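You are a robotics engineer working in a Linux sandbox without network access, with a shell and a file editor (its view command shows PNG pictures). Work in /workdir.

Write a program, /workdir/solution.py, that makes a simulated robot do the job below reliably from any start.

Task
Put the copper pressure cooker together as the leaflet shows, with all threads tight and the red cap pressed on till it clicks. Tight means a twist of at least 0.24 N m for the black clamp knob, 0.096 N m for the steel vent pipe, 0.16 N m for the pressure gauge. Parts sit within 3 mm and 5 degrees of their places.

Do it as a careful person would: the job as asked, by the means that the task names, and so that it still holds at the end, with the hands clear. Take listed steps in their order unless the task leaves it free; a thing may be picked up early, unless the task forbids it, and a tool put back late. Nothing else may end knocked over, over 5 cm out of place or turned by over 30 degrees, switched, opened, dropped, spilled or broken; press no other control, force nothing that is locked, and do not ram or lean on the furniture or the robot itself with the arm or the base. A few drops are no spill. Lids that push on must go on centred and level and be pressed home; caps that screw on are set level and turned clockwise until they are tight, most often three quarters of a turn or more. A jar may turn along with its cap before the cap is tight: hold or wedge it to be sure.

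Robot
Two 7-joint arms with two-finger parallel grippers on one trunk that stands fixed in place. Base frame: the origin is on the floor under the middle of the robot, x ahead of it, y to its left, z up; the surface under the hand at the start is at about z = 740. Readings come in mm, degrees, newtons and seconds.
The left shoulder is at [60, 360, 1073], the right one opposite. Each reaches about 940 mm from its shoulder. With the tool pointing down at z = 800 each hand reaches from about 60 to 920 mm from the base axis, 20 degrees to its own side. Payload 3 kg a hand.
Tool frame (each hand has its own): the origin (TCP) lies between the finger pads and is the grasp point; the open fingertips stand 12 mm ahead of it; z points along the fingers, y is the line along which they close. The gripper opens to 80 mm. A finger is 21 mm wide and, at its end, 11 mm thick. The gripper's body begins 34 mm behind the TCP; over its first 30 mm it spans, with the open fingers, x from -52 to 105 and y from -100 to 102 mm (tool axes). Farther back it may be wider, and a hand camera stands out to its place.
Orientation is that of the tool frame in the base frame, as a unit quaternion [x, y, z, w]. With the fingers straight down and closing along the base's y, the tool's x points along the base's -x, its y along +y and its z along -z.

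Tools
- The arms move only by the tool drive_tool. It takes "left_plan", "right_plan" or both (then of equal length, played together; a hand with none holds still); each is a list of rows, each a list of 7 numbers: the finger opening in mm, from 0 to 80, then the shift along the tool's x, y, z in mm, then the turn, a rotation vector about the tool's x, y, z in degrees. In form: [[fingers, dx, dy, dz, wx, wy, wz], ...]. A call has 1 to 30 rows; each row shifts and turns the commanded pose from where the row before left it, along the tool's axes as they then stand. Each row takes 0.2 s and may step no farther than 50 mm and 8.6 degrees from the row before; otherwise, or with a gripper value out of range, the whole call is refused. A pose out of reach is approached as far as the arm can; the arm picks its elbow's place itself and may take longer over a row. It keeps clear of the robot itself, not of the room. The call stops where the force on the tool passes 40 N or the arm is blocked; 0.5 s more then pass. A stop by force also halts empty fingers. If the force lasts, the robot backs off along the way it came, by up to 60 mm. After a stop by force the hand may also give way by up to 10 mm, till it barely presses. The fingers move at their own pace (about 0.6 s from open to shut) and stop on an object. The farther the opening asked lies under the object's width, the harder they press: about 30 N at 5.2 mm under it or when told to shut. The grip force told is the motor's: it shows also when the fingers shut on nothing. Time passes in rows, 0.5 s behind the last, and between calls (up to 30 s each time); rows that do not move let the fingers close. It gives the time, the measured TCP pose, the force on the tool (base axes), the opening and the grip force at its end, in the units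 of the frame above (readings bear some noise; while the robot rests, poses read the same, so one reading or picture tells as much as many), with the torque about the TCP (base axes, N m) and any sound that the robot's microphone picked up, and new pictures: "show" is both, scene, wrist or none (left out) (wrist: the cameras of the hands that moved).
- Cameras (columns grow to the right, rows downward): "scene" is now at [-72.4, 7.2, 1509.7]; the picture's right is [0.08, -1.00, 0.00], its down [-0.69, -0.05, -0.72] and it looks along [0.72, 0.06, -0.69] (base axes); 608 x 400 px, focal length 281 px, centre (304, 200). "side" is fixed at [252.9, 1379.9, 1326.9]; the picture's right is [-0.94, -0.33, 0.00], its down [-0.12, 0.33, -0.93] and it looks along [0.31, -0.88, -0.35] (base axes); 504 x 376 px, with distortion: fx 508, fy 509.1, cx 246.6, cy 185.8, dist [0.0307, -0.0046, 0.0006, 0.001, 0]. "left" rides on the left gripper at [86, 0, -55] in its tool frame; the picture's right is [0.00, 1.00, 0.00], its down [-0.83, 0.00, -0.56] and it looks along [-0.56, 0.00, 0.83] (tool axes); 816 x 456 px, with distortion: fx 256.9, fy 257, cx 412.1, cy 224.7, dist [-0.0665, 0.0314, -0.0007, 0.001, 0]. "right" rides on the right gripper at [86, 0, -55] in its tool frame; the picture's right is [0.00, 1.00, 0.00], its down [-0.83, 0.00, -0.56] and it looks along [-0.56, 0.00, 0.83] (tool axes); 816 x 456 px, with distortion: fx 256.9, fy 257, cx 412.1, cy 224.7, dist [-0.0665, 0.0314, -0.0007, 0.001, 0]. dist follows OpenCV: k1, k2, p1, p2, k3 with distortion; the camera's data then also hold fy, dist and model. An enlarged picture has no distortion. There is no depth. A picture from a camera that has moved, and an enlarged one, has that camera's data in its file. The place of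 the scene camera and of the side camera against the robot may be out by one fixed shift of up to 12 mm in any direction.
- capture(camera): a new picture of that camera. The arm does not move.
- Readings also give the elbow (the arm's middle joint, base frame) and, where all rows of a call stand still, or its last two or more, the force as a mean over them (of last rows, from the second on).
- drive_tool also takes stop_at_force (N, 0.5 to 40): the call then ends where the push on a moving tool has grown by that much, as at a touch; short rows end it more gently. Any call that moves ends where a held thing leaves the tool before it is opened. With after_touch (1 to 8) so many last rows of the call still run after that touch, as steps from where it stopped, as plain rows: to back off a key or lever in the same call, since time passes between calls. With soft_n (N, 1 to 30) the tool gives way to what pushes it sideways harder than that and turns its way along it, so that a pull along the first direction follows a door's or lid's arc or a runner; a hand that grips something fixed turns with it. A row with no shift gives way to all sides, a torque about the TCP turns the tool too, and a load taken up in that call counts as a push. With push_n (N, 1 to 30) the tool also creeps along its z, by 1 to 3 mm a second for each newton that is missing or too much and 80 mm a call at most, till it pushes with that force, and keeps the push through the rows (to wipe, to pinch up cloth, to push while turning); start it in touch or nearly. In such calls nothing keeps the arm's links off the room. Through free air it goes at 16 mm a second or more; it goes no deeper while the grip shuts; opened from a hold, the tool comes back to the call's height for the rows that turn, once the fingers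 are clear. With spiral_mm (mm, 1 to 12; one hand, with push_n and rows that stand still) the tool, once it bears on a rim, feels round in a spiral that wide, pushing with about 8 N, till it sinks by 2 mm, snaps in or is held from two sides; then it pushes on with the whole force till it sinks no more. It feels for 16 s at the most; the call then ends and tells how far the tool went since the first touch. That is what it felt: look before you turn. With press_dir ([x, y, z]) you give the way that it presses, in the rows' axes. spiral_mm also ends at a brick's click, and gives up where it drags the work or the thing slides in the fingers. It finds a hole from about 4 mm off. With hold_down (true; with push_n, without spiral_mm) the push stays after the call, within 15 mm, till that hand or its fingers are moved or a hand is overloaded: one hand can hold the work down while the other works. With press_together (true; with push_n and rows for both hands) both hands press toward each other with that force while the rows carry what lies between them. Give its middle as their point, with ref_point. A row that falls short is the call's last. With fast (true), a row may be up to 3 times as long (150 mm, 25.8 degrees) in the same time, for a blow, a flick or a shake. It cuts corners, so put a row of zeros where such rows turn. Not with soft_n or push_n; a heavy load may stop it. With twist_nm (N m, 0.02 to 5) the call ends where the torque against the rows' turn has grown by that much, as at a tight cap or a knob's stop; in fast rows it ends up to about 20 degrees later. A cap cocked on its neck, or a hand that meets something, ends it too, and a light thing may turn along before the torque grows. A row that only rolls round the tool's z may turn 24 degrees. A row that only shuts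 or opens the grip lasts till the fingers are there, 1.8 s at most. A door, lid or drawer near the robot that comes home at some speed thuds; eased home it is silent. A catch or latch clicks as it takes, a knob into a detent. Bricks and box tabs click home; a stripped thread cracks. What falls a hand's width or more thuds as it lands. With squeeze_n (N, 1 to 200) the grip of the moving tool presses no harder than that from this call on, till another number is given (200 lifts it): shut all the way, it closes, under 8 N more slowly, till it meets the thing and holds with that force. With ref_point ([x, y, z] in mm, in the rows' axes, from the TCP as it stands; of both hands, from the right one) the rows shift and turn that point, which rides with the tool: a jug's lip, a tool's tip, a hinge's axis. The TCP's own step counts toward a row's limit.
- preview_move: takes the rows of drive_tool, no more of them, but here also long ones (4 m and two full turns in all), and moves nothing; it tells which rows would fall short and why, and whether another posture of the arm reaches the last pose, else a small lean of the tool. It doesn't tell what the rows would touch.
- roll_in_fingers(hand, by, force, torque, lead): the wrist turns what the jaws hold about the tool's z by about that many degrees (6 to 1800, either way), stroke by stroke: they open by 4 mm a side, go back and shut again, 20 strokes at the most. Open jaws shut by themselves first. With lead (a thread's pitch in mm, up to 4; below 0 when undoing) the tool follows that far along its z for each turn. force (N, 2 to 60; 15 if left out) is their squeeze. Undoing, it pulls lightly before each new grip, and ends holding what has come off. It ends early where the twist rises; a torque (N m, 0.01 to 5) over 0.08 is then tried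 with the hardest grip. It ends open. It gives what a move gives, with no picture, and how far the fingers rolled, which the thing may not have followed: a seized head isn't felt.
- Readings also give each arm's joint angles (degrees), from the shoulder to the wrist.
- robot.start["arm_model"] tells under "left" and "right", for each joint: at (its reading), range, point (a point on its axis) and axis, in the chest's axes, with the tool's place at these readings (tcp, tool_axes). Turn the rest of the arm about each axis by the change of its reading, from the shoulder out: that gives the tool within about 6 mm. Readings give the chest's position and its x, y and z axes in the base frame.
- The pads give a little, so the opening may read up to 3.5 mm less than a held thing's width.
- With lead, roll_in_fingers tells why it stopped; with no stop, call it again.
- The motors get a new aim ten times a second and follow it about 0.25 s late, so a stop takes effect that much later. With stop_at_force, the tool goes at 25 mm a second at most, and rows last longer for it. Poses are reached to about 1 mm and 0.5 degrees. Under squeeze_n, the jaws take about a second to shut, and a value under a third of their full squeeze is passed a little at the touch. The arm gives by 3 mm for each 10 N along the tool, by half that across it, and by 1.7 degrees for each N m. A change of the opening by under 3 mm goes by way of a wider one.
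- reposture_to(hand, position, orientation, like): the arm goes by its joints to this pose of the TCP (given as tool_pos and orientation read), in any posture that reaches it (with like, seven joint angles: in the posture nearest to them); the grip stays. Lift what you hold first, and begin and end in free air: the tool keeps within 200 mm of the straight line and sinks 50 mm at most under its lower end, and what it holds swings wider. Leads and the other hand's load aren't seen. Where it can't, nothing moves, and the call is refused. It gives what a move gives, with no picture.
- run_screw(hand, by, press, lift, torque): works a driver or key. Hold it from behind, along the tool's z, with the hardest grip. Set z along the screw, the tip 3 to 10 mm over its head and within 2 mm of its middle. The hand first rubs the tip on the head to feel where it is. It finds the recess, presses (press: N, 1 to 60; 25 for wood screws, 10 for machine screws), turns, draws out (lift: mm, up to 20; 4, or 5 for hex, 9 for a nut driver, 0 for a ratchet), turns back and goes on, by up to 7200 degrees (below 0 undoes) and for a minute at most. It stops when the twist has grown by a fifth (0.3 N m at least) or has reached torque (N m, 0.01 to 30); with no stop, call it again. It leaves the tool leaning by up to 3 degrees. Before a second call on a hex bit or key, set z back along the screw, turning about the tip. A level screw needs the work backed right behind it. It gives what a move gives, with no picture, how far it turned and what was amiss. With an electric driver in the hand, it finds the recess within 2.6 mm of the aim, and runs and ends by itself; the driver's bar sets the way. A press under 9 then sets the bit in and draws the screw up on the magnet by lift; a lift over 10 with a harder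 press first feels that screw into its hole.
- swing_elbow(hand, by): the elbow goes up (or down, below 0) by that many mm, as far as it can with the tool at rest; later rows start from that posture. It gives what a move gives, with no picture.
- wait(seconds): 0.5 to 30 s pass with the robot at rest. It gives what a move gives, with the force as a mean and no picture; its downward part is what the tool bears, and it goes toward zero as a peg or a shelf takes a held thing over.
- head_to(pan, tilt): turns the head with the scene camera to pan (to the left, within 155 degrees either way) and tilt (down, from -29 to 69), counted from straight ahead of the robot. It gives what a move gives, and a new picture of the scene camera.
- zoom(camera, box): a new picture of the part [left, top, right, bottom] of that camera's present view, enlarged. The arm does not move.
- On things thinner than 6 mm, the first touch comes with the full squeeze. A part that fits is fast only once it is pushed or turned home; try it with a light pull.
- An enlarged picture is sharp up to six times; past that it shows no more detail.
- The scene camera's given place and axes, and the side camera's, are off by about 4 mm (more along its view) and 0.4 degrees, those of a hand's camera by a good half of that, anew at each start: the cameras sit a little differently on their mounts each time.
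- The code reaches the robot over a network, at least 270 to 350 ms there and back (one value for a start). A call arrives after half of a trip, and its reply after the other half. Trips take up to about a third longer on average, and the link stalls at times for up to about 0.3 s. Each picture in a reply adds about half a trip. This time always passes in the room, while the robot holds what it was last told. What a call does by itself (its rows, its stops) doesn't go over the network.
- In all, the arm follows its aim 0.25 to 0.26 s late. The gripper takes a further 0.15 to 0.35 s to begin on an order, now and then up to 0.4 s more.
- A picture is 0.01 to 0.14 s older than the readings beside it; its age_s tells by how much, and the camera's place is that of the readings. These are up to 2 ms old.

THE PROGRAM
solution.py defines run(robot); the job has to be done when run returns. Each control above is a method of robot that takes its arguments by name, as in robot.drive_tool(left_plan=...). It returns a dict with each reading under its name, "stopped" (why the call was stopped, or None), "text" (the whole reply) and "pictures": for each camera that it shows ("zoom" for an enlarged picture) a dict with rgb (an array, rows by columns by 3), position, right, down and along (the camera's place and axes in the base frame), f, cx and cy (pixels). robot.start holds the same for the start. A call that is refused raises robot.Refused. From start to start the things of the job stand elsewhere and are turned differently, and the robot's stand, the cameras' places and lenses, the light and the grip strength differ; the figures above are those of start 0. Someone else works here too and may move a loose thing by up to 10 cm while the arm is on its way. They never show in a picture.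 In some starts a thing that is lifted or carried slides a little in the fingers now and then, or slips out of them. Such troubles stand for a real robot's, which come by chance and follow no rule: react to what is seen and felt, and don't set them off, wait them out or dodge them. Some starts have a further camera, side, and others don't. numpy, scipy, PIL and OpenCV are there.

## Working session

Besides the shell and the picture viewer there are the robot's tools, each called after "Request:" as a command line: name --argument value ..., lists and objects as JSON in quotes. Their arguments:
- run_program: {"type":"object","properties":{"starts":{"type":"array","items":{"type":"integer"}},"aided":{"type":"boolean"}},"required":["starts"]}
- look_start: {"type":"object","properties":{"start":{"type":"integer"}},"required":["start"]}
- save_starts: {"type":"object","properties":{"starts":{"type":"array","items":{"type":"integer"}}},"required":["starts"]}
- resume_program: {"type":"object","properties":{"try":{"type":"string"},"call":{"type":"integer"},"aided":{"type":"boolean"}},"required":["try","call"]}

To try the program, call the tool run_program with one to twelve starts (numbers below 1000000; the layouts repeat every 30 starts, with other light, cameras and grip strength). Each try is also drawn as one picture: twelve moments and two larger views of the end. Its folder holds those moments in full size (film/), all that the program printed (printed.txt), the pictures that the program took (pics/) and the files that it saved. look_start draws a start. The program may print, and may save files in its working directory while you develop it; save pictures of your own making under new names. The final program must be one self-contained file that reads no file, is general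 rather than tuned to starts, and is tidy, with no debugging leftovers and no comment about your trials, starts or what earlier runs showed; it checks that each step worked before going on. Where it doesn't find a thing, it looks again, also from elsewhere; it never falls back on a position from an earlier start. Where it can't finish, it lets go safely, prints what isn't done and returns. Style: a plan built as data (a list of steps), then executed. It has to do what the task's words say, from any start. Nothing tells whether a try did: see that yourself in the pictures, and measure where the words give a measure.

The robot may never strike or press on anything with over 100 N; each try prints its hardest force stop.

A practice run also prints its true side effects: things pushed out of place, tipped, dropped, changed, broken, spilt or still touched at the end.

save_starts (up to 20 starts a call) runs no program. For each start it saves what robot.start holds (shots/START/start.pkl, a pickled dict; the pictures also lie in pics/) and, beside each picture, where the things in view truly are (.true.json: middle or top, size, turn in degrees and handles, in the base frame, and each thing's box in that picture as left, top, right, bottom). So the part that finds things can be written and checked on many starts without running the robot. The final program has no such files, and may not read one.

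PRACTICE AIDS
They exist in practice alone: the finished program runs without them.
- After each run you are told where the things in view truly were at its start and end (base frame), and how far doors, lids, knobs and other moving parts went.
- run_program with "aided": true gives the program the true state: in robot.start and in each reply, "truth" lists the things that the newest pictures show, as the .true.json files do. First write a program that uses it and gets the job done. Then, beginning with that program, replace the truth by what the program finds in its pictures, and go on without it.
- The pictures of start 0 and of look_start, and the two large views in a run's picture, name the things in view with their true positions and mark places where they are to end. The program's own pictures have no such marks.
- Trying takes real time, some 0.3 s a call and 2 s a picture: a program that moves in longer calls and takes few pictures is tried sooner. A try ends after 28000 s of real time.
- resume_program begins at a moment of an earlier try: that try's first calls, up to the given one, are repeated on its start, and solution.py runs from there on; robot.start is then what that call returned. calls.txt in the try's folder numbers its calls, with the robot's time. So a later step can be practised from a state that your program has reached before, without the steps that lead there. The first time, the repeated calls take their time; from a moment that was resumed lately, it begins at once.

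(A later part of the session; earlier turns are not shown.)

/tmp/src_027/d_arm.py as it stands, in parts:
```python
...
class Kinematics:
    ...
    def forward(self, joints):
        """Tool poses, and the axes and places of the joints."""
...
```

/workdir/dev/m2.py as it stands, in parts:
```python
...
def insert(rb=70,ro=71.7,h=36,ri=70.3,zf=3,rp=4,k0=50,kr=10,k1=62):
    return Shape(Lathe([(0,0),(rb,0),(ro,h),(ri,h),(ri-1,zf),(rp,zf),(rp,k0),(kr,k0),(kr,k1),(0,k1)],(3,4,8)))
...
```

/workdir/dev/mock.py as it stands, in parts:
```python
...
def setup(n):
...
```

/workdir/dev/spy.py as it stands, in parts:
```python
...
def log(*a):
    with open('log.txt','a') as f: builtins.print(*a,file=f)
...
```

```bash
cd /workdir && cat src/k_fitter.py src/l_plan.py; cat dev/spy.py
```

```text
# ---------------------------------------------------------------------------------------------
# Handling the parts
# ---------------------------------------------------------------------------------------------

TOLERANCE, TILT_TOLERANCE = 2.8, 4.5
GENTLE, CAREFUL = 4.0, 8.0
FIRST_TURN, TRIAL_STEP = 119, 4


class Fitter:
    """The steps of the job. Each raises Trouble if it did not work, and can then be begun again."""

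    def __init__(self, cell):
        self.cell, self.scout, self.planner = cell, Scout(cell), Planner(cell)
        self.origin, self.grip, self.faults = None, None, []

    def approach(self, part, move, hand):
        """Brings the hand down to a pose at a part, following the part as it is seen; gives the pose reached."""
        cell, arm, self.grip = self.cell, move.arm, move.grip
        cell.use(arm)
        cell.travel(arm, raised(hand, 110))
        views = []
        for height in (45, 12):
            views.append(self.scout.look_at(part))
            hand = self.renew(part, views) @ hand
            arm.opening = move.grip.opening
            if arm.move(raised(hand, height), 5, stop_at_force=CAREFUL)["stopped"]:
                raise Trouble(f"the hand met something over the {part.name}")
        arm.settle(raised(hand, 12))
        if not arm.lower(12, 2, CAREFUL):
            arm.settle(hand)
        elif place_of(arm.pose)[2] > hand[2, 3] + 3:
            raise Trouble(f"the fingers met something beside the {part.name}")
        return hand

    def renew(self, part, views, leeway=None):
        """Takes a part's pose from new views and gives the motion from the old one."""
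        try:
            pose = self.scout.track(part, views, leeway)
        except Trouble:
            if part.lying and not part.base:
                part.pose = None
            raise
        motion = part.motion(part.pose, pose)
        self.cell.relocate(part, pose)
        return motion

    def renew_base(self, base, part, views):
        """Takes the pose of the thing that a part goes on from new views."""
        landmark = self.cell.landmark(base)
        self.renew(base if landmark is part else landmark, views)
        if landmark not in (base, part):
            base.pose = fit(base.shape, base.pose, views, SNUG, 2, self.cell.scenery([base]))[0]

    def shut(self, part, squeeze):
        arm = self.cell.arm
        arm.set_fingers(SHUT, squeeze_n=squeeze)
        if not max(self.grip.width - 6, 0.8) < arm.width < self.grip.width + 2.5:
            raise Trouble(f"the fingers shut to {arm.width:.0f} mm on the {part.name}")

    def take(self, part, move):
        cell, arm = self.cell, move.arm
        self.approach(part, move, move.stances[0].hand)
        self.shut(part, FULL_SQUEEZE)
        cell.load, cell.hold, self.origin = part, inverse(arm.pose) @ part.pose, part.pose
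        if arm.move(raised(arm.aim, 30), 5, stop_at_force=15)["stopped"]:
            raise Trouble(f"the {part.name} does not come up")
        self.scout.check_hold()

    def let_go(self):
        """Opens the fingers a little and draws them up."""
        cell, arm = self.cell, self.cell.arm
        if cell.load:
            cell.load.pose, cell.load = arm.pose @ cell.hold, None
        arm.set_fingers(max(arm.width + 2 * GRIP_GAP * (arm.opening == SHUT), arm.opening))
        arm.follow(arm.within_reach(arm.line(raised(arm.aim, 60), 10)))

    def put_down(self, move):
        """Sets the load down on the table, at the end of a move."""
        cell, arm, part = self.cell, self.cell.arm, self.cell.load
        pose, stance = move.stations[1].pose, move.stances[1]

        def hand(height):
            return part.motion(stance.hand @ cell.hold, raised(pose, stance.drop + height)) @ stance.hand

        cell.travel(arm, hand(25))
        self.scout.check_hold()
        arm.move(hand(12), 5, stop_at_force=CAREFUL)
        arm.lower(12 if stance.drop else 18, 1.5, GENTLE)
        self.let_go()
        if part.lying:
            place, part.pose = part.middle * [1, 1, 0] + Z * TABLE, None
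            self.scout.identify(place, [part])
            if part.pose is None:
                raise Trouble(f"the {part.name} is not where it was put down")

    def fetch(self, part, targets):
        """Takes a part up with a grip in which it can go to one of the targets, and gives that move."""
        for other in self.planner.in_the_way(part):
            self.put_down(self.fetch(other, self.planner.stopovers(other, 0)))
        for _ in range(4):
            move = self.planner.first_move(part, targets)
            self.take(part, move)
            if move.stations[1] in targets:
                return move
            self.put_down(move)
        raise Trouble(f"the {part.name} can't be brought into a grip that suits")

    def set_on(self, part, seat, stance):
        """Lowers the load onto its seat, lined up with the base as the camera sees both."""
        cell, arm, base = self.cell, self.cell.arm, self.cell.parts[seat.base]
        rest = (seat.rest or seat.place[2]) + stance.drop
        play = np.clip((seat.entry - rest) / 2, 1.8, 3.0)

        def hand(height):
            return part.motion(stance.hand @ cell.hold, seat.pose(base, height)) @ stance.hand

        def excess():
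            return (inverse(base.pose) @ arm.pose @ cell.hold)[2, 3] - rest

        for _ in range(3):
            views = self.scout.look_past_load(base, hand(seat.entry + 50))
            cell.travel(arm, hand(seat.entry + 50))
            for height in (18, 4):
                views += [self.scout.look(carry(seat.pose(base, seat.entry), lattice(*[(-part.radius - 12, part.radius + 12)] * 2, (-15, 3)))),
                          self.scout.look()]
                self.renew_base(base, part, views)
                self.scout.check_hold()
                if arm.move(hand(seat.entry + height), 5, stop_at_force=CAREFUL)["stopped"]:
                    raise Trouble(f"the {part.name} met something over its place")
            arm.settle(hand(seat.entry + 4), 0.4)
            touched = arm.lower(excess() + 3 * (not stance.drop), np.clip(excess() / 25, 1, 2), GENTLE)
            if seat.thread and touched:
                arm.wind(min(stance.stroke, FIRST_TURN), place_of(arm.pose @ cell.hold), push_n=5, press_dir=arm.down)
            elif seat.rest and touched:
                arm.hold_still(10, push_n=10, press_dir=arm.down)
            if excess() < play:
                return
            if arm.move(raised(arm.aim, seat.entry + 45 - rest - excess()), 3, stop_at_force=CAREFUL)["stopped"]:
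                return
        raise Trouble(f"the {part.name} does not go down onto its seat")

    def inspect(self, part, height=None, tilt_tolerance=TILT_TOLERANCE):
        """Checks from two sides that a part sits at its seat."""
        views = self.scout.look_round(part, also_wide=True)
        self.renew_base(part.base, part, views)
        try:
            part.pose = self.scout.track(part, views, LOOSE)
        except Trouble:
            part.pose = part.base = None
            raise
        motion = part.motion(part.pose, part.seat.pose(part.base, height))
        distance, angle = np.linalg.norm(carry(motion, part.middle) - part.middle), np.linalg.norm(turn_of(motion))
        if distance > TOLERANCE or angle > tilt_tolerance:
            raise Misplaced(f"the {part.name} is {distance:.1f} mm and {angle:.1f} degrees off its place")

    def mount(self, part, seat):
        """Puts a part on its seat."""
        cell, base = self.cell, self.cell.parts[seat.base]
        if not part.base:
            twins = [other for other in cell.standing_parts() if other.shape is part.shape and not other.base]
            nearest = min(twins, key=lambda twin: flat_distance(twin.middle, place_of(seat.pose(base))))
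            part.pose, nearest.pose = nearest.pose, part.pose
            target = Station(cell, part, seat.pose(base, seat.rest), seat.drop, 3.0 if seat.thread else 0.0)
            stance = self.fetch(part, [target]).stances[1]
            self.set_on(part, seat, stance)
            self.let_go()
            part.pose = part.motion(part.pose, seat.pose(base, seat.rest)) @ part.pose
            part.base, part.seat, part.turned = base, seat, min(stance.stroke, FIRST_TURN)
        try:
            self.inspect(part, seat.rest, 10 if seat.rest else TILT_TOLERANCE)
        except Misplaced as fault:
            if self.planner.cheapest(part.grips, [Station(cell, part, part.pose)]).arm:
                part.base = None
                raise
            self.faults.append(f"{fault}, where the fingers can't get at it")

    def screw(self, part, short_by=0):
        """Turns a part down its thread till it is tight, or only till it is so many degrees short of its seat.

        It is run down in so light a grip that the fingers slip before the thread comes to harm. Then the
        torque is tried in a grip that slips a little above the goal, and in a harder one if that slips too soon.
        """
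        thread, seat = part.seat.thread, part.seat
        goal = 1.2 * thread.torque + 0.035
        light, firm = max(0.7 * goal / thread.friction, 8), 1.15 * goal / thread.friction
        move = self.planner.visit(part, part.grips, seat.pose(part.base), stroke_cost=16)
        arm, stance = move.arm, move.stances[0]
        start = self.approach(part, move, part.motion(move.stations[0].pose, levelled(part.pose)) @ stance.hand)
        start = inverse(part.pose) @ start

        def height():
            return part.pose[2, 3] - seat.pose(part.base)[2, 3]

        def go_back(angle):
            arm.set_fingers(move.grip.opening)
            arm.wind(-angle, place_of(part.pose))
            arm.settle(part.pose @ start, 0.9)

        def run_down(total):
            for angle in np.diff(steps_up_to(total, total / (stance.stroke - 1)), prepend=0):
                lead = np.clip(height(), 0, thread.pitch * angle / 360)
                self.shut(part, light)
                arm.follow([raised(arm.aim, -max(lead, 0.5))])
                arm.wind(angle, place_of(part.pose))
                part.turned, part.pose = part.turned + angle, raised(part.pose, -lead)
                go_back(angle)

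        part.turned = min(part.turned, thread.turn - 360 * (height() - 1.8) / thread.pitch)
        if part.turned < thread.turn - short_by:
            run_down(thread.turn - short_by - part.turned + 20)
        if short_by:
            self.let_go()
            return self.inspect(part, seat.place[2] + thread.pitch * short_by / 360)
        for _ in range(8):
            self.shut(part, firm)
            turned, torque = self.try_torque(part, goal)
            if torque >= goal:
                self.let_go()
                return self.inspect(part)
            go_back(turned)
            if torque < 0.5 * goal:
                run_down(200)
            else:
                firm *= 1.18
        raise Trouble(f"the {part.name} does not get tight")

    def try_torque(self, part, goal):
        """Turns in small steps till the torque reaches the goal or stays low.

        Gives the turn, and the highest mean of two readings in a row.
        """
        arm, torques, highest = self.cell.arm, [], 0.0
        while len(torques) < SHORTEST_STROKE // TRIAL_STEP and highest < goal and (len(torques) < 5 or highest > 0.3 * goal):
            arm.follow([turn(-Z * TRIAL_STEP, place_of(part.pose)) @ arm.aim])
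            torques.append(arm.torque_about(place_of(part.pose)))
            highest = max(highest, sum(torques[-2:]) / 2)
        return TRIAL_STEP * len(torques), highest

    def press(self, part, forces):
        """Presses a part home with the shut fingers, harder each time, till it has clicked."""
        move = self.planner.visit(part, fingertips_over(Z * (part.shape.box[1, 2] + 4)), part.pose)
        arm = move.arm
        hand = self.approach(part, move, move.stances[0].hand)
        for force in forces:
            arm.lower(14, 1, GENTLE)
            arm.hold_still(10, push_n=force, press_dir=arm.down)
            arm.move(hand, 3)
            if [sound for sound in self.cell.link.sounds if sound in ("snap", "pop")][-1:] == ["snap"]:
                self.let_go()
                part.pose = part.motion(part.pose, part.seat.pose(part.base)) @ part.pose
                return self.inspect(part)
        raise Trouble(f"the {part.name} has not clicked")

    def recover(self):
        """Frees the hand after some trouble, putting its load back where it came from. The last grip falls out of favour."""
        cell, arm, part = self.cell, self.cell.arm, self.cell.load
        if not arm:
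            return
        if self.grip:
            self.grip.cost += 1.5
        if part and arm.width > 1.5:
            hand = self.origin @ inverse(cell.hold)
            arm.follow(arm.within_reach(arm.line(raised(arm.aim, 30), 5)), stop_at_force=15)
            cell.travel(arm, raised(hand, 40))
            arm.lower(50, 2, GENTLE)
        self.let_go()
        if part:
            part.pose = None


# ---------------------------------------------------------------------------------------------
# The job
# ---------------------------------------------------------------------------------------------

ATTEMPTS = 5
KNOB_THREAD = Thread(pitch=1.25, turn=2200, torque=0.24, friction=0.016)
PIPE_THREAD = Thread(pitch=1.0, turn=1080, torque=0.096, friction=0.008)
GAUGE_THREAD = Thread(pitch=1.5, turn=1080, torque=0.16, friction=0.0175)

PLAN = [
    ("mount", "trivet", Seat("pot", (0, 0, 4.7), entry=93.75, drop=58)),
    ("mount", "insert", Seat("pot", (0, 0, 21.3), entry=93.75, drop=8)),
    ("mount", "ring", Seat("pot", (0, 0, 89.8), entry=93.75, drop=4)),
    ("mount", "lid", Seat("pot", (0, 0, 94), entry=113)),
    ("mount", "first knob", Seat("pot", (*STUDS[0], 104.7), entry=120, rest=113.4, thread=KNOB_THREAD)),
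    ("screw", "first knob", 350),
    ("mount", "second knob", Seat("pot", (*STUDS[1], 104.7), entry=120, rest=113.4, thread=KNOB_THREAD)),
    ("screw", "second knob", 200),
    ("screw", "first knob"),
    ("screw", "second knob"),
    ("screw", "first knob"),
    ("mount", "vent pipe", Seat("lid", (*PIPE_POST, 19.9), entry=27.9, rest=23, thread=PIPE_THREAD)),
    ("screw", "vent pipe"),
    ("mount", "cap", Seat("lid", (*CAP_POST, 20.4), entry=27.3, rest=22)),
    ("press", "cap", (17, 21, 25)),
    ("mount", "gauge", Seat("lid", (*GAUGE_POST, 19.9), entry=28.7, rest=24.6, thread=GAUGE_THREAD)),
    ("screw", "gauge"),
    ("mount", "weight", Seat("lid", (*PIPE_POST, 37.4), entry=51.3)),
]


def run(robot):
    cell = Cell(robot)
    fitter, steps = Fitter(cell), list(PLAN)
    failures = 0
    while steps and failures < ATTEMPTS:
        action, name, *settings = steps[0]
        try:
            if failures:
                fitter.recover()
            if failures or not fitter.scout.surveys:
                fitter.scout.survey()
            getattr(fitter, action)(cell.parts[name], *settings)
            steps, failures = steps[1:], 0
        except Trouble as trouble:
            failures += 1
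            print(f"{action} {name}: {trouble}.")
    if steps or fitter.faults:
        print("Not done:", "; ".join(fitter.faults + [f"{action} {name}" for action, name, *_ in steps]))
    if steps:
        with contextlib.suppress(Trouble):
            fitter.recover()
    for arm in sorted(cell.arms, key=lambda arm: arm is not cell.arm):
        with contextlib.suppress(Trouble):
            cell.park(arm)

# ---- dev spying (not part of the solution)
import pickle, time, sys, traceback, os, resource
np.set_printoptions(precision=1, suppress=True, linewidth=220)
import builtins
def log(*a):
    with open('log.txt','a') as f: builtins.print(*a,file=f)
SPY={'n':0,'cell':None,'save':[]}
def now(): 
    return f"[{SPY['cell'].link.readings['time_s']:.0f}s c{SPY['n']} cpu{time.process_time():.0f}]"
def pp(P): return 'None' if P is None else f"{place_of(P)} T{tilt_of(P):.1f} y{heading(P[:3,0]):.1f}"
def wrap_method(cls,name,after):
    old=getattr(cls,name)
    def new(self,*a,**k):
        r=old(self,*a,**k); after(self,r,*a,**k); return r
    setattr(cls,name,new)
_ci=Cell.__init__
def ci(self,robot): SPY['cell']=self; _ci(self,robot)
Cell.__init__=ci
def _call(self,r,control,**k):
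    SPY['n']+=1
    ex=[l[:110] for l in r['text'].splitlines() if l.startswith('heard') or ('stopped' in l and 'as much as was asked' not in l) or 'out of reach' in l]
    if ex: log(now(),'   !',control,ex)
wrap_method(Link,'call',_call)
LAST={}
_loc=locate
def locate(shape,guesses,views,offsets,leeway,others=()):
    r=_loc(shape,guesses,views,offsets,leeway,others); LAST.update(shape=shape,guess=guesses[0],views=views,res=r,others=others); return r
def draw(tag,things=None):
    ims=[]
    for v in LAST['views'][-4:]:
        im=np.ascontiguousarray(v.rgb.copy())
        for sh,pose in things or [(LAST['shape'],LAST['res'][0])]:
            for p in v.project(v.outline(sh,pose,LAST['others'])[0]): cv2.circle(im,tuple(np.round(p*16).astype(int)),16,(0,255,0),-1,cv2.LINE_AA,4)
        ims.append(cv2.resize(im,(816,456)))
    cv2.imwrite('d%04d_%s.jpg'%(SPY['n'],tag.replace(' ','_')),np.hstack(ims)[...,::-1])
def packed(v): 
    n={id(p.shape):p.name for p in SPY['cell'].parts.values()}
    return dict(pic={k:(cv2.imencode('.png',x)[1] if k=='rgb' else x) for k,x in v.picture.items()},camera=v.camera,tool=v.tool,width=SPY['cell'].arm.width,load=[(n[id(s)],P) for s,P in v.blinds if id(s) in n])
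def keep(tag,views,**k):
    c=SPY['cell']
    with open('views.pkl','ab') as f: pickle.dump(dict(tag=tag,n=SPY['n'],views=[packed(v) for v in views],poses={n:p.pose for n,p in c.parts.items() if p is not c.load},truth=c.link.readings.get('truth'),**k),f)
def guarded(cls,name,label):
    old=getattr(cls,name)
    def new(self,*a,**k):
        c=SPY['cell']; nm=(a[0] if a else c.load).name; ok=False
        try: r=old(self,*a,**k); ok=True; return r
        finally:
            if LAST:
                P,s=LAST['res']; g=LAST['guess']
                log(now(),f"  {label} {nm} {pp(P) if label=='track' else ''} d{carry(P,LAST['shape'].middle)-carry(g,LAST['shape'].middle)} r{turn_of(P@inverse(g))} s{s:.2f}"+('' if ok else ' FAILED')+(f' w{c.arm.width}' if label=='hold' else ''))
                draw(label+'_'+nm)
                if not ok or s<0.5: keep(label,LAST['views'],name=nm,guess=g,res=P)
    setattr(cls,name,new)
guarded(Scout,'track','track'); guarded(Scout,'check_hold','hold')
wrap_method(Scout,'find_large',lambda s,r,part,plan:log(now(),'  large',part.name,pp(part.pose)))
_lr=Scout.look_round
def lr(self,part,**k): LAST['round']=_lr(self,part,**k); return LAST['round']
Scout.look_round=lr
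_id=Scout.identify
def idf(self,place,suspects):
    _id(self,place,suspects); f=[p for p in suspects if p.pose is not None]
    V=LAST['round']; keep('identify',V,place=place,suspects=[p.name for p in suspects])
    if f:
        p=f[0]; o=self.cell.scenery([p]); LAST.update(views=V,others=o); draw('id_'+p.name,[(p.shape,p.pose)])
        log(now(),'  id',place,p.name,pp(p.pose),'mid',p.middle,'s%.2f tone %.1f'%(fit(p.shape,p.pose,V,[.05]*6,.7,o)[1],tone_error(p,p.pose,V,o)))
    else: log(now(),'  id',place,'nothing')
Scout.identify=idf
wrap_method(Scout,'find_small',lambda s,r,plan:keep('survey',plan.views))
wrap_method(Camera,'calibrate',lambda s,r:log(now(),'  calib',r,place_of(s.mount)))


def lean_(H): return round(180-float(tilt_of(H)))
def desc(m): return m.arm.name[0]+'/'.join(str(lean_(s.hand))+(f'd{s.drop:.0f}' if s.drop else '')+(f's{s.stroke:.0f}' if s.stroke else '') for s in m.stances)+f'({m.cost:.0f}) w{m.grip.width} at {place_of(m.stations[-1].pose)}'
wrap_method(Planner,'first_move',lambda s,r,part,t:log(now(),'  move',part.name,desc(r)))
wrap_method(Planner,'visit',lambda s,r,part,*a,**k:log(now(),'  visit',part.name,desc(r)))
def announce(name):
    old=getattr(Fitter,name)
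    def new(self,*a,**k):
        log(now(),name.upper(),a[0].name if a else '')
        try: return old(self,*a,**k)
        except Trouble as e: log(now(),'  TROUBLE',e); raise
    setattr(Fitter,name,new)
for n in ('mount','screw','press','recover'): announce(n)
def _lower(self,r,depth,*a,**k):
    c=SPY['cell']; log(now(),f'  lower {depth:.1f} touch={r} F{self.force}',('load '+pp(self.pose@c.hold)) if c.load else place_of(self.pose))
wrap_method(Arm,'lower',_lower)
def _wind(self,r,angle,about,**k):
    if angle>0: log(now(),f"  wind {angle:.0f} T{self.torque_about(about):.3f} F{self.force} w{self.width} gf{self.reading('grip_force')} off{(place_of(self.pose)-about)}")
wrap_method(Arm,'wind',_wind)
TQ=[]
wrap_method(Arm,'torque_about',lambda s,r,p:TQ.append(r))
wrap_method(Fitter,'try_torque',lambda s,r,part,goal:log(now(),f"  torque {r[1]:.3f} gf{s.cell.arm.reading('grip_force')} goal {goal:.3f} turned {part.turned:.0f}",' '.join(f'{t:.2f}' for t in TQ[-r[0]//TRIAL_STEP:]),'F',s.cell.arm.force))
def _insp(self,r,part,height=None,*a):
    m=part.motion(part.pose,part.seat.pose(part.base,height)); log(now(),'  INSPECTED',part.name,part.middle-carry(m,part.middle),turn_of(m))
wrap_method(Fitter,'inspect',_insp)
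def _set(self,r,part,seat,stance):
    c=self.cell; log(now(),'  set_on',pp(inverse(c.parts[seat.base].pose)@c.arm.pose@c.hold),'F',c.arm.force)
wrap_method(Fitter,'set_on',_set)
def spied(run):
    def wrapped(robot):
        try: run(robot)
        except Exception as e:
            log(traceback.format_exc()); print('CRASH',repr(e)[:150])
        log(now(),'mem',resource.getrusage(resource.RUSAGE_SELF).ru_maxrss//1024)
    return wrapped
run=spied(run)
```

```bash
cd /workdir && ls runs | tail -12; for s in 1 4; do echo == $s; awk '/MOUNT lid/,/MOUNT first/' runs/027_start$s/log.txt | cut -c1-170 | head -60; done
```

```text
024_start4
025_start0
026_start0
027_start0
027_start1
027_start17
027_start2
027_start3
027_start4
027_start5
027_start6
027_start7
== 1
[419s c174 cpu110] MOUNT lid
[419s c174 cpu111]   move lid r0/0(1) w31.4 at [740.3   4.1 834.9]
[430s c177 cpu111]   track lid [ 709.6 -353.3  740.1] T0.1 y130.6 d[0.2 0.3 0.1] r[-0.1 -0.  -0.1] s0.69
[434s c179 cpu112]   track lid [ 709.5 -353.4  740. ] T0.1 y130.6 d[-0.1 -0.  -0.1] r[-0.1 -0.  -0. ] s0.67
[441s c182 cpu112]   lower 12.0 touch=False F[-0.7 -0.4  0.1] [ 710.  -353.6  784.6]
[445s c185 cpu112]   hold lid  d[-0.1  0.3  0.3] r[-0.   0.1 -0. ] s0.69 w31.7
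[455s c190 cpu113]   track pot [743.7   3.3 740.9] T0.1 y-89.9 d[ 2.9 -0.5 -0. ] r[-0.  -0.1  0.1] s0.83
[455s c191 cpu114]   hold lid  d[-0.  0. -0.] r[-0.1  0.  -0.1] s0.76 w31.7
[460s c194 cpu114]   track pot [743.6   3.6 740.8] T0.0 y-90.0 d[-0.1  0.2 -0.1] r[-0.  -0.  -0.1] s0.52
[460s c195 cpu115]   hold lid  d[0. 0. 0.] r[ 0. -0. -0.] s0.76 w31.7
[473s c202 cpu115]   lower 25.6 touch=True F[-0.6 -0.8 -5.9] load [742.9   4.2 852.1] T0.3 y-89.9
[483s c208 cpu116]   track pot [743.3   4.  740.6] T0.0 y-90.0 d[-0.3  0.5 -0.1] r[-0. -0. -0.] s0.44
[483s c209 cpu116]   hold lid  d[-0.1 -0.  -0. ] r[-0.1 -0.1  0.1] s0.78 w31.7
[488s c212 cpu117]   track pot [743.6   3.2 740.6] T0.0 y-89.2 d[ 0.2 -0.8 -0. ] r[ 0.  -0.   0.8] s0.56
[488s c213 cpu118]   hold lid  d[-0.  0. -0.] r[ 0. -0.  0.] s0.77 w31.7
[501s c220 cpu118]   lower 25.3 touch=True F[-0.5 -0.2 -3.3] load [744.1   3.6 852.7] T0.2 y-89.1
[511s c226 cpu119]   track pot [740.9   4.3 740.7] T0.3 y-89.8 d[-2.9  0.8  0.1] r[ 0.2 -0.2 -0.6] s0.74
[511s c227 cpu119]   hold lid  d[ 0.1 -0.   0. ] r[-0.1  0.5  0.1] s0.77 w31.7
[516s c230 cpu120]   track pot [740.7   4.4 740.7] T0.3 y-89.8 d[-0.3 -0.1  0. ] r[ 0.3 -0.1  0.1] s0.69
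[516s c231 cpu120]   hold lid  d[0. 0. 0.] r[0. 0. 0.] s0.77 w31.7
[533s c238 cpu120]   lower 26.4 touch=True F[ 0.9  0.1 -3.1] load [740.7   3.9 833.8] T0.3 y-89.9
[533s c238 cpu120]   set_on [ 0.2  0.2 93.1] T0.1 y-0.2 F [ 0.9  0.1 -3.1]
[538s c241 cpu120]    ! swing_elbow ['right hand out of reach, approached as far as the arm can: row 1']
[546s c247 cpu121]   track pot [740.6   4.2 740.1] T0.2 y-90.2 d[-0.4 -0.2 -0.6] r[-0.  -0.2 -0.4] s0.71
[546s c247 cpu122]   track lid [740.8   3.6 833.9] T0.2 y-90.0 d[ 0.6 -0.1 -0.8] r[-0.2  0.3  0.1] s0.79
[546s c247 cpu122]   INSPECTED lid [ 0.6 -0.7 -0.2] [-0.1 -0.3 -0.1]
[546s c247 cpu122] MOUNT first knob
== 4
[661s c275 cpu153] MOUNT lid
[661s c275 cpu156]   move lid r8/8(2) w31.4 at [776.1  39.5 835. ]
[677s c278 cpu157]   track lid [ 726.3 -269.7  740.1] T0.3 y-16.9 d[-0.   1.9  0.3] r[ 0.3 -0.  -0.2] s0.88
[681s c280 cpu157]   track lid [ 726.1 -270.   740.2] T0.3 y-16.9 d[-0.2 -0.4  0.1] r[ 0.3 -0.   0. ] s0.84
[687s c282 cpu157]   lower 12.0 touch=False F[ 0.7  0.2 -0.6] [ 726.  -270.7  785.1]
[691s c285 cpu158]   hold lid  d[-0.3  0.5 -0.1] r[ 0.1 -0.2 -0.1] s0.80 w31.6
[700s c290 cpu159]   track pot [777.5  40.4 740.9] T0.1 y-91.5 d[ 0.9  0.5 -0.1] r[ 0.1 -0.1 -1.6] s0.50 FAILED
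[700s c290 cpu159]   TROUBLE the pot is not where it was
[700s c290 cpu159] RECOVER 
[714s c293 cpu160]   lower 50.0 touch=True F[-0.5  1.3 -3.6] load [ 726.5 -269.7  740.3] T0.4 y-17.0
[747s c312 cpu161]   large pot [778.2  38.9 741.1] T0.6 y-90.0
[747s c312 cpu166]   large lid [ 728.  -271.4  740.2] T0.2 y-16.8
[747s c312 cpu166]   large board [629.9  39.3 738.3] T0.4 y-90.2
[747s c312 cpu166]   large leaflet [1028.3   45.5  740. ] T0.0 y5.7
[747s c312 cpu171] MOUNT lid
[747s c312 cpu174]   move lid r8/8(2) w31.4 at [777.3  39.1 835.1]
[767s c314 cpu174]    ! swing_elbow ['right hand out of reach, approached as far as the arm can: row 1']
[771s c316 cpu175]   track lid [ 728.3 -269.6  740. ] T0.3 y-17.2 d[ 0.2  1.7 -0.1] r[ 0.3 -0.2 -0.4] s0.87
[776s c318 cpu175]   track lid [ 728.  -269.8  740.1] T0.3 y-17.1 d[-0.3 -0.3  0.1] r[ 0.3 -0.   0.1] s0.82
[783s c321 cpu176]   lower 12.0 touch=False F[-0.8 -0.1  1.1] [ 727.4 -270.4  784.4]
[788s c325 cpu176]   hold lid  d[-0.1  0.1  0.2] r[ 0.1 -0.1  0.1] s0.77 w31.6
[797s c330 cpu177]   track pot [777.6  40.3 740.7] T0.1 y-90.3 d[-0.8  1.4 -0.4] r[ 0.  -0.1 -0.2] s0.50
[797s c331 cpu178]   hold lid  d[ 0.  -0.   0.1] r[0.  0.1 0.1] s0.72 w31.6
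[802s c334 cpu179]   track pot [777.4  40.1 740.2] T0.2 y-90.5 d[-0.4 -0.1 -0.5] r[-0.1 -0.1 -0.2] s0.58
[802s c335 cpu180]   hold lid  d[0. 0. 0.] r[ 0. -0. -0.] s0.72 w31.6
[813s c339 cpu180]   lower 25.6 touch=True F[-0.4 -0.4 -3.6] load [777.3  40.7 846.6] T0.3 y-90.5
[824s c345 cpu181]   track pot [777.4  40.3 739.9] T0.2 y-90.7 d[-0.2  0.1 -0.3] r[ 0.1 -0.2 -0.2] s0.61
[824s c346 cpu181]   hold lid  d[0.1 0.  0. ] r[-0.   0.4  0.2] s0.71 w31.6
[829s c349 cpu183]   track pot [777.2  40.4 739.7] T0.3 y-90.7 d[-0.3 -0.1 -0.1] r[ 0.2 -0.1  0. ] s0.63
[829s c350 cpu183]   hold lid  d[-0. -0. -0.] r[ 0. -0.  0.] s0.71 w31.6
[840s c353 cpu183]   lower 26.4 touch=True F[ 0.   0.3 -4.8] load [777.5  40.5 837.8] T0.5 y-90.9
[851s c359 cpu184]   track pot [777.7  40.6 739.9] T0.1 y-91.1 d[0.3 0.3 0.1] r[-0.  -0.1 -0.4] s0.66
[851s c360 cpu185]   hold lid  d[-0. -0.  0.] r[ 0. -0.  0.] s0.71 w31.6
[856s c363 cpu186]   track pot [777.7  40.4 740. ] T0.1 y-91.2 d[-0.  -0.2  0.1] r[-0.  -0.1 -0.1] s0.60
[856s c364 cpu187]   hold lid  d[-0. -0.  0.] r[-0. -0. -0.] s0.71 w31.6
[873s c371 cpu187]   lower 25.5 touch=True F[-1.  -0.6 -4.9] load [778.1  40.5 835.2] T0.3 y-91.0
[873s c371 cpu187]   set_on [-0.1  0.5 95.2] T0.2 y0.2 F [-1.  -0.6 -4.9]
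[886s c379 cpu189]   track pot [777.2  39.6 739.8] T0.1 y-91.0 d[-0.5 -0.7 -0.2] r[-0.1  0.   0.3] s0.49
[886s c379 cpu190]   track lid [778.   39.9 834.3] T0.3 y-91.0 d[0.9 0.3 0.3] r[-0.3  0.1 -0. ] s0.58
[886s c379 cpu190]   INSPECTED lid [0.8 0.1 0.4] [ 0.2 -0.   0. ]
[886s c379 cpu190] MOUNT first knob
```

```bash
cd /workdir && cat dev/mock.py; cat dev/off.py; cat dev/ed.py; cat dev/build.sh; ls dev; ls runs/027_start1 | grep -v jpg
```

```text
import sys,json,time,glob; sys.path.insert(0,'/workdir/dev')
from data import *
np.set_printoptions(precision=0)
class R:
    class Refused(Exception): pass
    def __init__(s,n): s.start=pickle.load(open(f'/workdir/shots/{n}/start.pkl','rb'))
NAMES={'pot':'pot','trivet':'trivet','insert':'insert','ring':'ring','lid':'lid','weight':'weight','pipe':'vent pipe','cap':'cap','gauge':'gauge'}
def setup(n):
    cell=Cell(R(n)); T=json.load(open(f'/workdir/shots/{n}/pics/000_scene.true.json'))['things']; kn=['first knob','second knob']
    for t in T:
        k=t['name'].split()[-1]; nm=kn.pop(0) if k=='knob' else NAMES.get(k)
        if not nm: continue
        p=cell.parts[nm]; P=turn(Z*t['yaw'])@turn(Y*t['tilt']); P=shift(t['centre']-carry(P,p.shape.middle*Z))@P
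        P[2,3]+=max(0,740-carry(P,p.points)[:,2].min()) if t['tilt'] else t['foot_top_z'][0]-P[2,3]
        p.pose=P
    pot=cell.parts['pot'].pose; cell.parts['board'].pose=shift(-147,0,0)@pot; cell.parts['leaflet'].pose=shift(pot[0,3]+250,pot[1,3],740)
    x=pot[0,3]; cell.table_top=Prism([(x-215,-620),(x+400,-620),(x+400,620),(x-215,620)],739,900); cell.arm=cell.arms[0]
    return cell
def lean(H): return round(180-float(tilt_of(H)))
def desc(m): return m.arm.name[0]+'/'.join(str(lean(s.hand))+(f'd{s.drop:.0f}' if s.drop else '')+(f's{s.stroke:.0f}' if s.stroke else '') for s in m.stances)+f'({m.cost:.0f})'
def fetch(cell,pl,part,targets,out):
    for o in pl.in_the_way(part):
        out.append('[aside '+o.name); m=fetch(cell,pl,o,pl.stopovers(o,0),out); o.pose=m.stations[1].pose; out.append(']')
    for _ in range(4):
        m=pl.first_move(part,targets); out.append(desc(m)); cell.arm=m.arm
        if m.stations[1] in targets: return m
        part.pose=m.stations[1].pose; out.append(f'>{part.middle[:2]}T{tilt_of(part.pose):.0f}')
    raise Trouble('loop')
def play(cell):
    pl=Planner(cell); out=[]; seen=set()
    for action,name,*s in PLAN:
        part=cell.parts[name]
        try:
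            if action=='mount':
                out.append('|'+name[:3]); seat=s[0]; base=cell.parts[seat.base]
                twins=[o for o in cell.standing_parts() if o.shape is part.shape and not o.base]
                nr=min(twins,key=lambda t:flat_distance(t.middle,place_of(seat.pose(base)))); part.pose,nr.pose=nr.pose,part.pose
                try: fetch(cell,pl,part,[Station(cell,part,seat.pose(base,seat.rest),seat.drop,3.0 if seat.thread else 0.0)],out)
                finally: part.pose=seat.pose(base); part.base,part.seat=base,seat
                cell.viewpoints(part)
            elif action=='screw' and name not in seen:
                seen.add(name); out.append('S'+desc(pl.visit(part,part.grips,part.pose,16)))
            elif action=='press': out.append('P'+desc(pl.visit(part,fingertips_over(Z*20),part.pose)))
        except Trouble as e: out.append(f'!!{e}')
    return ' '.join(out)
if __name__=='__main__':
    for n in map(int,sys.argv[1:]):
        t=time.process_time(); c=setup(n); s=play(c); print(n,place_of(c.parts['pot'].pose)[:2],f'{time.process_time()-t:.0f}s',s,flush=True)
import sys,time,glob; sys.path.insert(0,'/workdir/dev')
from data import *
def records(path):
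    with open(path,'rb') as f:
        while True:
            try: yield pickle.load(f)
            except EOFError: return
def unpack(d,K):
    pic=dict(d['pic']); pic['rgb']=cv2.imdecode(pic['rgb'],1)
    return View(pic,d['camera'],d['tool'],[(Shape(*finger_blocks(d['width']),PALM),d['tool'])]+[(K[n].shape,P) for n,P in d['load']])
class FakeCell(Cell):
    def __init__(s,poses):
        s.parts=kit(); s.load=None
        for n,P in poses.items(): s.parts[n].pose=P
def pp(P): return 'None' if P is None else f"{place_of(P).round(1)} T{tilt_of(P):.1f} h{heading(axis_of(P)):.0f}"
def overlay(views,things,others=()):
    ims=[]
    for v in views:
        im=np.ascontiguousarray(v.rgb.copy())
        for sh,P in things: dots(im,v.project(v.outline(sh,P,others)[0]))
        ims.append(im)
    return ims
def replay_id(r):
    c=FakeCell(r['poses']); sus=[c.parts[n] for n in r['suspects']]
    for p in sus: p.pose=None
    V=[unpack(d,c.parts) for d in r['views']]; sc=Scout(c); sc.look_round=lambda *a,**k:V
    t=time.process_time(); sc.identify(r['place'],sus); f=[p for p in sus if p.pose is not None]
    return c,V,(f[0] if f else None),time.process_time()-t
def picmap(run):
    calls=[l.split() for l in open(f'/workdir/runs/{run}/calls.txt')]
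    cs=[int(c[0]) for c in calls if c[-1] in('zoom','capture')]
    fs=sorted((f for f in glob.glob(f'/workdir/runs/{run}/pics/*.json') if not f.split('/')[-1].startswith('000') and 'true' not in f),key=lambda f:int(f.split('/')[-1].split('_')[0]))
    assert len(cs)==len(fs),(len(cs),len(fs))
    return dict(zip(cs,fs))
def sub(path,a,b):
    path='/workdir/src/'+path+'.py' if '/' not in path else path
    s=open(path).read(); assert s.count(a)==1,(path,a[:80],s.count(a)); open(path,'w').write(s.replace(a,b))
def between(path,a,b,new):
    path='/workdir/src/'+path+'.py' if '/' not in path else path
    s=open(path).read(); assert s.count(a)==1,(path,a,s.count(a)); i=s.index(a); j=len(s) if b is None else s.index(b,i); open(path,'w').write(s[:i]+new+s[j:])
#!/bin/bash
# build.sh [experiment.py]: solution.py from src, with an experiment appended if given
cd /workdir; cat src/*.py > dev/sol.py; cat src/*.py "$@" > solution.py; python3 -m py_compile solution.py
big6.pkl
build.sh
cal0.py
cal1.py
cal2.py
cal3.py
data.py
e1.py
e10.py
e11.py
e12.py
e13.py
e14.py
e15.py
e2.py
e3.py
e4.py
e5.py
e6.py
e7.py
e8.py
e9.py
ed.py
fing.py
fing2.py
flines.pkl
fpts.pkl
lib0.py
lm.py
m1.py
m2.py
m3.py
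meas.py
mock.py
mont.py
mounts.pkl
off.py
p1.py
p2.py
p3.py
p4.py
p5.py
p6.py
pr.sh
r1.py
sol.py
spy.py
t1.py
t2.py
t3.py
tune.py
util.py
x.py
calls.txt
film
film.png
log.txt
pics
printed.txt
solution.py
views.pkl
```

```bash
cd /workdir && for s in 0 1 2 3 4 5 6 7 17; do echo -n "$s: "; awk '/MOUNT/{if(n)printf "%s=%d ",n,c; n=$5 $6; c=0} /lower.*load/{c++} END{printf "%s=%d\n",n,c}' runs/027_start$s/log.txt; done; grep -h set_on runs/027_start*/log.txt | awk '{$1=$2=$3="";print}' | sort -k4 | head -100 | cut -c1-80 | column -c 200
```

```text
0: trivet=1 insert=2 ring=1 lid=2 firstknob=1 secondknob=1 ventpipe=1 cap=1 gauge=1 weight=1
1: trivet=1 insert=1 ring=2 lid=3 firstknob=1 secondknob=1 ventpipe=1 cap=1 gauge=1 weight=1
2: trivet=2 insert=2 ring=1 lid=4 lid=1 firstknob=1 secondknob=1 ventpipe=0 ventpipe=1 cap=1 gauge=1 weight=1
3: trivet=1 insert=1 ring=1 lid=1 firstknob=1 secondknob=1 ventpipe=1 cap=1 gauge=1 weight=0 weight=1
4: trivet=1 insert=2 ring=1 lid=1 lid=3 firstknob=1 secondknob=1 ventpipe=1 cap=1 gauge=1 weight=1
5: trivet=1 insert=1 ring=1 lid=1 firstknob=1 secondknob=4 secondknob=1 ventpipe=1 cap=1 gauge=1 weight=1
6: trivet=1 insert=1 ring=2 lid=4 lid=1 firstknob=1 secondknob=1 ventpipe=1 cap=1 gauge=1 weight=1
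7: trivet=1 insert=1 ring=1 lid=1 firstknob=1 secondknob=1 secondknob=2 secondknob=1 secondknob=1 secondknob=2
17: trivet=1 insert=2 ring=1 lid=1 firstknob=1 secondknob=1 ventpipe=1 cap=1 gauge=2 weight=1bash: column: command not found
```

```bash
cd /workdir && cat > dev/touch.py <<'E'
import sys,re,glob
for f in sorted(glob.glob(f'/workdir/runs/{sys.argv[1]}_start*/log.txt')):
    out=[];cur=''
    for l in open(f):
        if 'MOUNT' in l: cur=l.split('MOUNT')[1].strip(); out.append('|'+cur[:4])
        m=re.search(r'lower .*touch=(\w).*load \[ *([-\d.]+) +([-\d.]+) +([-\d.]+)',l)
        if m: out.append(f'{m[1]}{float(m[4])-740:.1f}')
        m=re.search(r'set_on \[ *([-\d.]+) +([-\d.]+) +([-\d.]+)',l)
        if m: out.append(f'>{float(m[3]):.1f}')
    print(f.split('/')[-2][4:],' '.join(out))
E
python3 dev/touch.py 027
```

```text
start0 |triv F41.5 >41.3 |inse T-0.2 T21.0 >21.0 |ring F91.6 >92.0 |lid T110.0 T94.6 >94.8 |firs T116.0 >112.1 |seco T113.6 >113.5 |vent T116.7 >22.5 |cap T116.0 >20.9 |gaug T121.4 >24.7 |weig T131.3 >37.5
start1 |triv F40.0 >40.2 |inse T21.1 >21.2 |ring T1.3 F92.0 >92.0 |lid T112.1 T112.7 T93.8 >93.1 |firs T119.3 >113.3 |seco T120.3 >113.8 |vent T116.6 >22.6 |cap T116.1 >20.5 |gaug T119.1 >24.9 |weig T131.4 >37.6
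start17 |triv F52.8 >52.5 |inse T0.1 T21.2 >21.1 |ring F93.1 >93.6 |lid T96.2 >95.9 |firs T119.6 >112.9 |seco T113.4 >113.6 |vent T120.5 >22.8 |cap T116.0 >20.9 |gaug T18.6 T118.1 >24.4 |weig T132.4 >38.6
start2 |triv T3.6 F39.7 >39.8 |inse T0.2 T21.2 >21.5 |ring F91.9 >92.2 |lid T113.3 T113.1 T113.1 T6.1 |lid T94.2 >92.9 |firs T118.9 >113.3 |seco T117.2 >112.1 |vent |vent T117.0 >23.2 |cap T116.0 >21.6 |gaug T118.9 >24.5 |weig T131.4 >37.8
start3 |triv F46.2 >46.2 |inse T21.1 >21.0 |ring F92.0 >92.0 |lid T94.0 >93.2 |firs T119.3 >113.4 |seco T119.2 >113.0 |vent T116.9 >22.9 |cap T120.4 >20.5 |gaug T118.7 >24.3 |weig |weig T131.1 >37.4
start4 |triv F46.7 >46.6 |inse T0.1 T21.2 >21.6 |ring F91.8 >92.1 |lid T0.3 |lid T106.6 T97.8 T95.2 >95.2 |firs T113.3 >113.1 |seco T119.2 >113.1 |vent T117.1 >22.7 |cap T120.9 >20.5 |gaug T119.1 >24.7 |weig T131.2 >37.3
start5 |triv F51.1 >51.1 |inse T20.9 >21.3 |ring F91.6 >91.7 |lid T94.0 >93.8 |firs T113.1 >112.9 |seco T119.1 T119.1 T118.9 T-0.6 |seco T120.8 >113.7 |vent T117.1 >22.8 |cap T120.5 >21.0 |gaug T119.1 >24.7 |weig T131.7 >37.8
start6 |triv F49.9 >49.9 |inse F21.1 >20.9 |ring T1.1 F92.0 >92.0 |lid T98.9 T98.4 T111.9 T0.0 |lid T94.2 >93.9 |firs T113.4 >112.6 |seco T113.4 >113.2 |vent T116.6 >22.6 |cap T115.9 >21.1 |gaug T121.7 >25.0 |weig T131.7 >37.8
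start7 |triv F56.8 >56.8 |inse T20.8 >20.8 |ring F91.9 >91.9 |lid F94.1 >93.1 |firs T113.3 >112.9 |seco T1.7 |seco T121.4 T2.0 |seco T1.6 |seco T1.6 |seco T120.8 T1.9
```

```bash
cd /workdir && grep -n -B3 -A2 "out of reach" runs/027_start7/log.txt | cut -c1-200 | sed -n 1,60p; grep -h "out of reach" runs/027_start*/log.txt | grep -v swing | cut -c1-200; cat > /tmp/k.py <<'E'
import sys; sys.path.insert(0,'/workdir/dev')
from mock import *
np.set_printoptions(precision=1,suppress=True)
c=setup(7); k=c.arms[0].kinematics
print(k.limits, k.points, k.axes, k.rest)
J=np.tile(k.rest,(30,1)); J[:,3]=np.arange(0,90,3)
_,ax,pts=k.forward(J)
for j,p in zip(J,pts): print(j[3],np.linalg.norm(p[5]-p[1]).round(1),end='; ')
E
python3 /tmp/k.py
```

```text
9-[40s c27 cpu22]   large leaflet [1039.   -25.1  739.9] T0.0 y2.7
10-[71s c31 cpu33]   id [680.  242.5 740. ] weight [680.7 243.8 740.2] T0.0 y-0.0 mid [680.7 243.8 753. ] s0.82 tone 0.3
11-[85s c35 cpu40]   id [635.   97.5 747.6] first knob [628.9  94.  748.2] T0.0 y30.1 mid [628.9  94.  757.5] s0.89 tone 0.6
12:[94s c36 cpu40]    ! swing_elbow ['left hand out of reach, approached as far as the arm can: row 1']
13-[100s c40 cpu47]   id [750. 275. 740.] second knob [744.  273.8 740.4] T0.0 y8.7 mid [744.  273.8 749.7] s0.81 tone 0.8
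14-[116s c44 cpu52]   id [ 625.  -112.5  747.6] cap [ 628.5 -106.   747.9] T0.0 y0.0 mid [ 628.5 -106.   755.9] s0.85 tone 0.3
--
46-[288s c124 cpu87]   INSPECTED insert [1.7 0.8 0.5] [ 0.1  0.6 -0. ]
47-[288s c124 cpu87] MOUNT ring
48-[288s c124 cpu89]   move ring l0/0d2(3) w9 at [775.6 -31.2 830. ]
49:[300s c126 cpu89]    ! swing_elbow ['left hand out of reach, approached as far as the arm can: row 1']
50-[304s c128 cpu90]   track ring [725.2 262.4 740. ] T0.1 y0.0 d[ 0.2  0.3 -0. ] r[ 0.  -0.1 -0. ] s0.78
51-[309s c130 cpu90]   track ring [725.2 262.3 740.1] T0.1 y0.0 d[-0.  -0.   0.1] r[ 0.  -0.1 -0. ] s0.79
--
77-[417s c190 cpu104]   INSPECTED lid [-1.   0.8  0.1] [ 0.1 -0.   0.3]
78-[417s c190 cpu104] MOUNT first knob
79-[417s c190 cpu105]   move first knob l0/0s165(1) w35.8 at [775.9  79.  853.9]
80:[427s c192 cpu105]    ! swing_elbow ['left hand out of reach, approached as far as the arm can: row 1']
81-[431s c194 cpu105]   track first knob [628.6  94.2 748.5] T0.1 y29.9 d[-0.3  0.1  0.3] r[ 0.1  0.1 -0.2] s0.89
82-[435s c196 cpu106]   track first knob [628.7  94.1 748.3] T0.2 y29.9 d[ 0.2 -0.1 -0.2] r[ 0.1  0.1 -0.1] s0.85
--
89-[467s c215 cpu111]   lower 13.7 touch=True F[ 0.4  0.  -0.4] load [775.3  79.4 853.3] T0.4 y60.1
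90-[470s c216 cpu111]   wind 119 T0.001 F[-0.4  0.7  4. ] w33.9 gf42.4 off[ 1.4 -0.4 18.6]
91-[470s c216 cpu111]   set_on [-110.3    1.2  112.9] T1.6 y30.5 F [-0.4  0.7  4. ]
92:[475s c219 cpu111]    ! swing_elbow ['left hand out of reach, approached as far as the arm can: row 1']
93-[482s c225 cpu112]   track lid [775.5 -30.6 833.8] T0.2 y-90.5 d[ 0.3 -0.6 -0.3] r[-0.1 -0.  -0.5] s0.70
94-[482s c225 cpu113]   track first knob [776.3  79.1 852.3] T0.5 y-59.5 d[-0.3  0.8 -0.9] r[0.3 0.3 0.4] s0.89
--
119-[643s c296 cpu131]   hold second knob  d[ 0.7 -0.  -0.8] r[-0.4 -2.3 -1.1] s0.73 w34.0
120-[648s c299 cpu132]   track lid [775.2 -30.5 834.1] T0.2 y-90.6 d[0.1 0.  0.1] r[0.1 0.  0. ] s0.69
121-[648s c300 cpu133]   hold second knob  d[-0.8  0.   0.9] r[ 0.5 -2.2  0.8] s0.73 w34.0
122:[652s c301 cpu133]    ! drive_tool ['left hand out of reach, approached as far as the arm can: row 2 (row 2: the arm is stretched; short by 5.0 mm ']
123-[652s c301 cpu133]   TROUBLE the left hand fell short of its aim
124-[652s c301 cpu133] RECOVER 
125-[665s c304 cpu134]   lower 50.0 touch=True F[-0.2  0.2  0. ] load [742.1 273.9 741.7] T0.3 y9.2
126:[686s c316 cpu134]    ! swing_elbow ['right hand out of reach, approached as far as the arm can: row 1']
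127-[698s c324 cpu135]   large lid [775.5 -30.3 834. ] T0.1 y-90.4
128-[698s c324 cpu135]   large board [628.9 -31.1 739.9] T0.1 y-90.0
--
139-[758s c345 cpu159]   track lid [775.4 -30.5 834.1] T0.2 y-90.6 d[-0.  -0.   0.1] r[0. 0. 0.] s0.70
140-[758s c346 cpu160]   hold second knob  d[ 0.2 -0.  -0.1] r[-0.5 -0.1 -0.8] s0.72 w33.8
141-[771s c353 cpu160]   lower 13.1 touch=True F[ 0.5 -0.2  0.4] load [ 776.7 -141.1  861.4] T0.1 y32.6
142:[773s c354 cpu160]    ! drive_tool ['left hand out of reach, approached as far as the arm can: row 6 (row 6: the arm is stretched; short by 0.0 mm ']
143-[773s c354 cpu160]   TROUBLE the left hand fell short of its aim
144-[773s c354 cpu160] RECOVER 
--
157-[882s c398 cpu188]   hold second knob  d[ 0.2  0.  -0.3] r[-0.2 -1.7 -1.1] s0.70 w34.7
158-[887s c401 cpu189]   track lid [775.5 -30.8 833.9] T0.2 y-90.5 d[ 0.  -0.  -0.2] r[ 0.1 -0.  -0. ] s0.70
159-[887s c402 cpu190]   hold second knob  d[-0.3  0.   0.5] r[ 0.7 -2.7 -1.9] s0.67 w34.7
160:[892s c403 cpu190]    ! drive_tool ['left hand out of reach, approached as far as the arm can: row 3 (row 3: the arm is stretched; short by 3.0 mm ']
161-[892s c403 cpu190]   TROUBLE the left hand fell short of its aim
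162-[892s c403 cpu190] RECOVER 
--
175-[999s c448 cpu217]   hold second knob  d[ 0.3 -0.  -0.4] r[ 0.3 -1.5  1.1] s0.73 w34.7
176-[1004s c451 cpu218]   track lid [775.3 -30.8 834. ] T0.2 y-90.5 d[ 0.1 -0.1  0.1] r[ 0.  0. -0.] s0.70
177-[1004s c452 cpu219]   hold second knob  d[-0.1  0.1  0.4] r[-0.1 -2.8 -1.1] s0.66 w34.7
178:[1010s c453 cpu219]    ! drive_tool ['left hand out of reach, approached as far as the arm can: row 3 (row 3: the arm is stretched; short by 5.0 mm ']
179-[1010s c453 cpu219]   TROUBLE the left hand fell short of its aim
180-[1010s c453 cpu219] RECOVER 
--
[652s c301 cpu133]    ! drive_tool ['left hand out of reach, approached as far as the arm can: row 2 (row 2: the arm is stretched; short by 5.0 mm ']
[773s c354 cpu160]    ! drive_tool ['left hand out of reach, approached as far as the arm can: row 6 (row 6: the arm is stretched; short by 0.0 mm ']
[892s c403 cpu190]    ! drive_tool ['left hand out of reach, approached as far as the arm can: row 3 (row 3: the arm is stretched; short by 3.0 mm ']
[1010s c453 cpu219]    ! drive_tool ['left hand out of reach, approached as far as the arm can: row 3 (row 3: the arm is stretched; short by 5.0 mm ']
[1142s c506 cpu257]    ! drive_tool ['left hand out of reach, approached as far as the arm can: row 7 (row 7: the arm is stretched; short by 0.0 mm ']
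[[-164.  164.]
 [ -99.   99.]
 [-164.  164.]
 [   6.  174.]
 [-164.  164.]
 [ -33.  179.]
 [-209.  119.]] [[  60.1  359.8 1073.2]
 [  60.1  359.8 1073.2]
 [  87.4  352.  1387.9]
 [ 164.2  322.7 1380.5]
 [ 511.3  189.5 1253.9]
 [ 511.3  189.5 1253.9]
 [ 593.4  157.8 1146.9]] [[ 0.   0.  -1. ]
 [ 0.3  1.   0. ]
 [-0.1  0.  -1. ]
 [ 0.4  0.9 -0. ]
 [-0.8  0.3  0.5]
 [ 0.4  0.9  0. ]
 [-0.   0.   1. ]] [ 16.    5.2   4.9 115.8  -0.5  59.1  21.1]
0.0 700.0; 3.0 704.0; 6.0 707.6; 9.0 710.8; 12.0 713.4; 15.0 715.6; 18.0 717.2; 21.0 718.4; 24.0 719.1; 27.0 719.3; 30.0 719.0; 33.0 718.3; 36.0 717.0; 39.0 715.2; 42.0 713.0; 45.0 710.3; 48.0 707.1; 51.0 703.4; 54.0 699.3; 57.0 694.6; 60.0 689.5; 63.0 683.9; 66.0 677.9; 69.0 671.4; 72.0 664.5; 75.0 657.1; 78.0 649.2; 81.0 640.9; 84.0 632.2; 87.0 623.1; 
```

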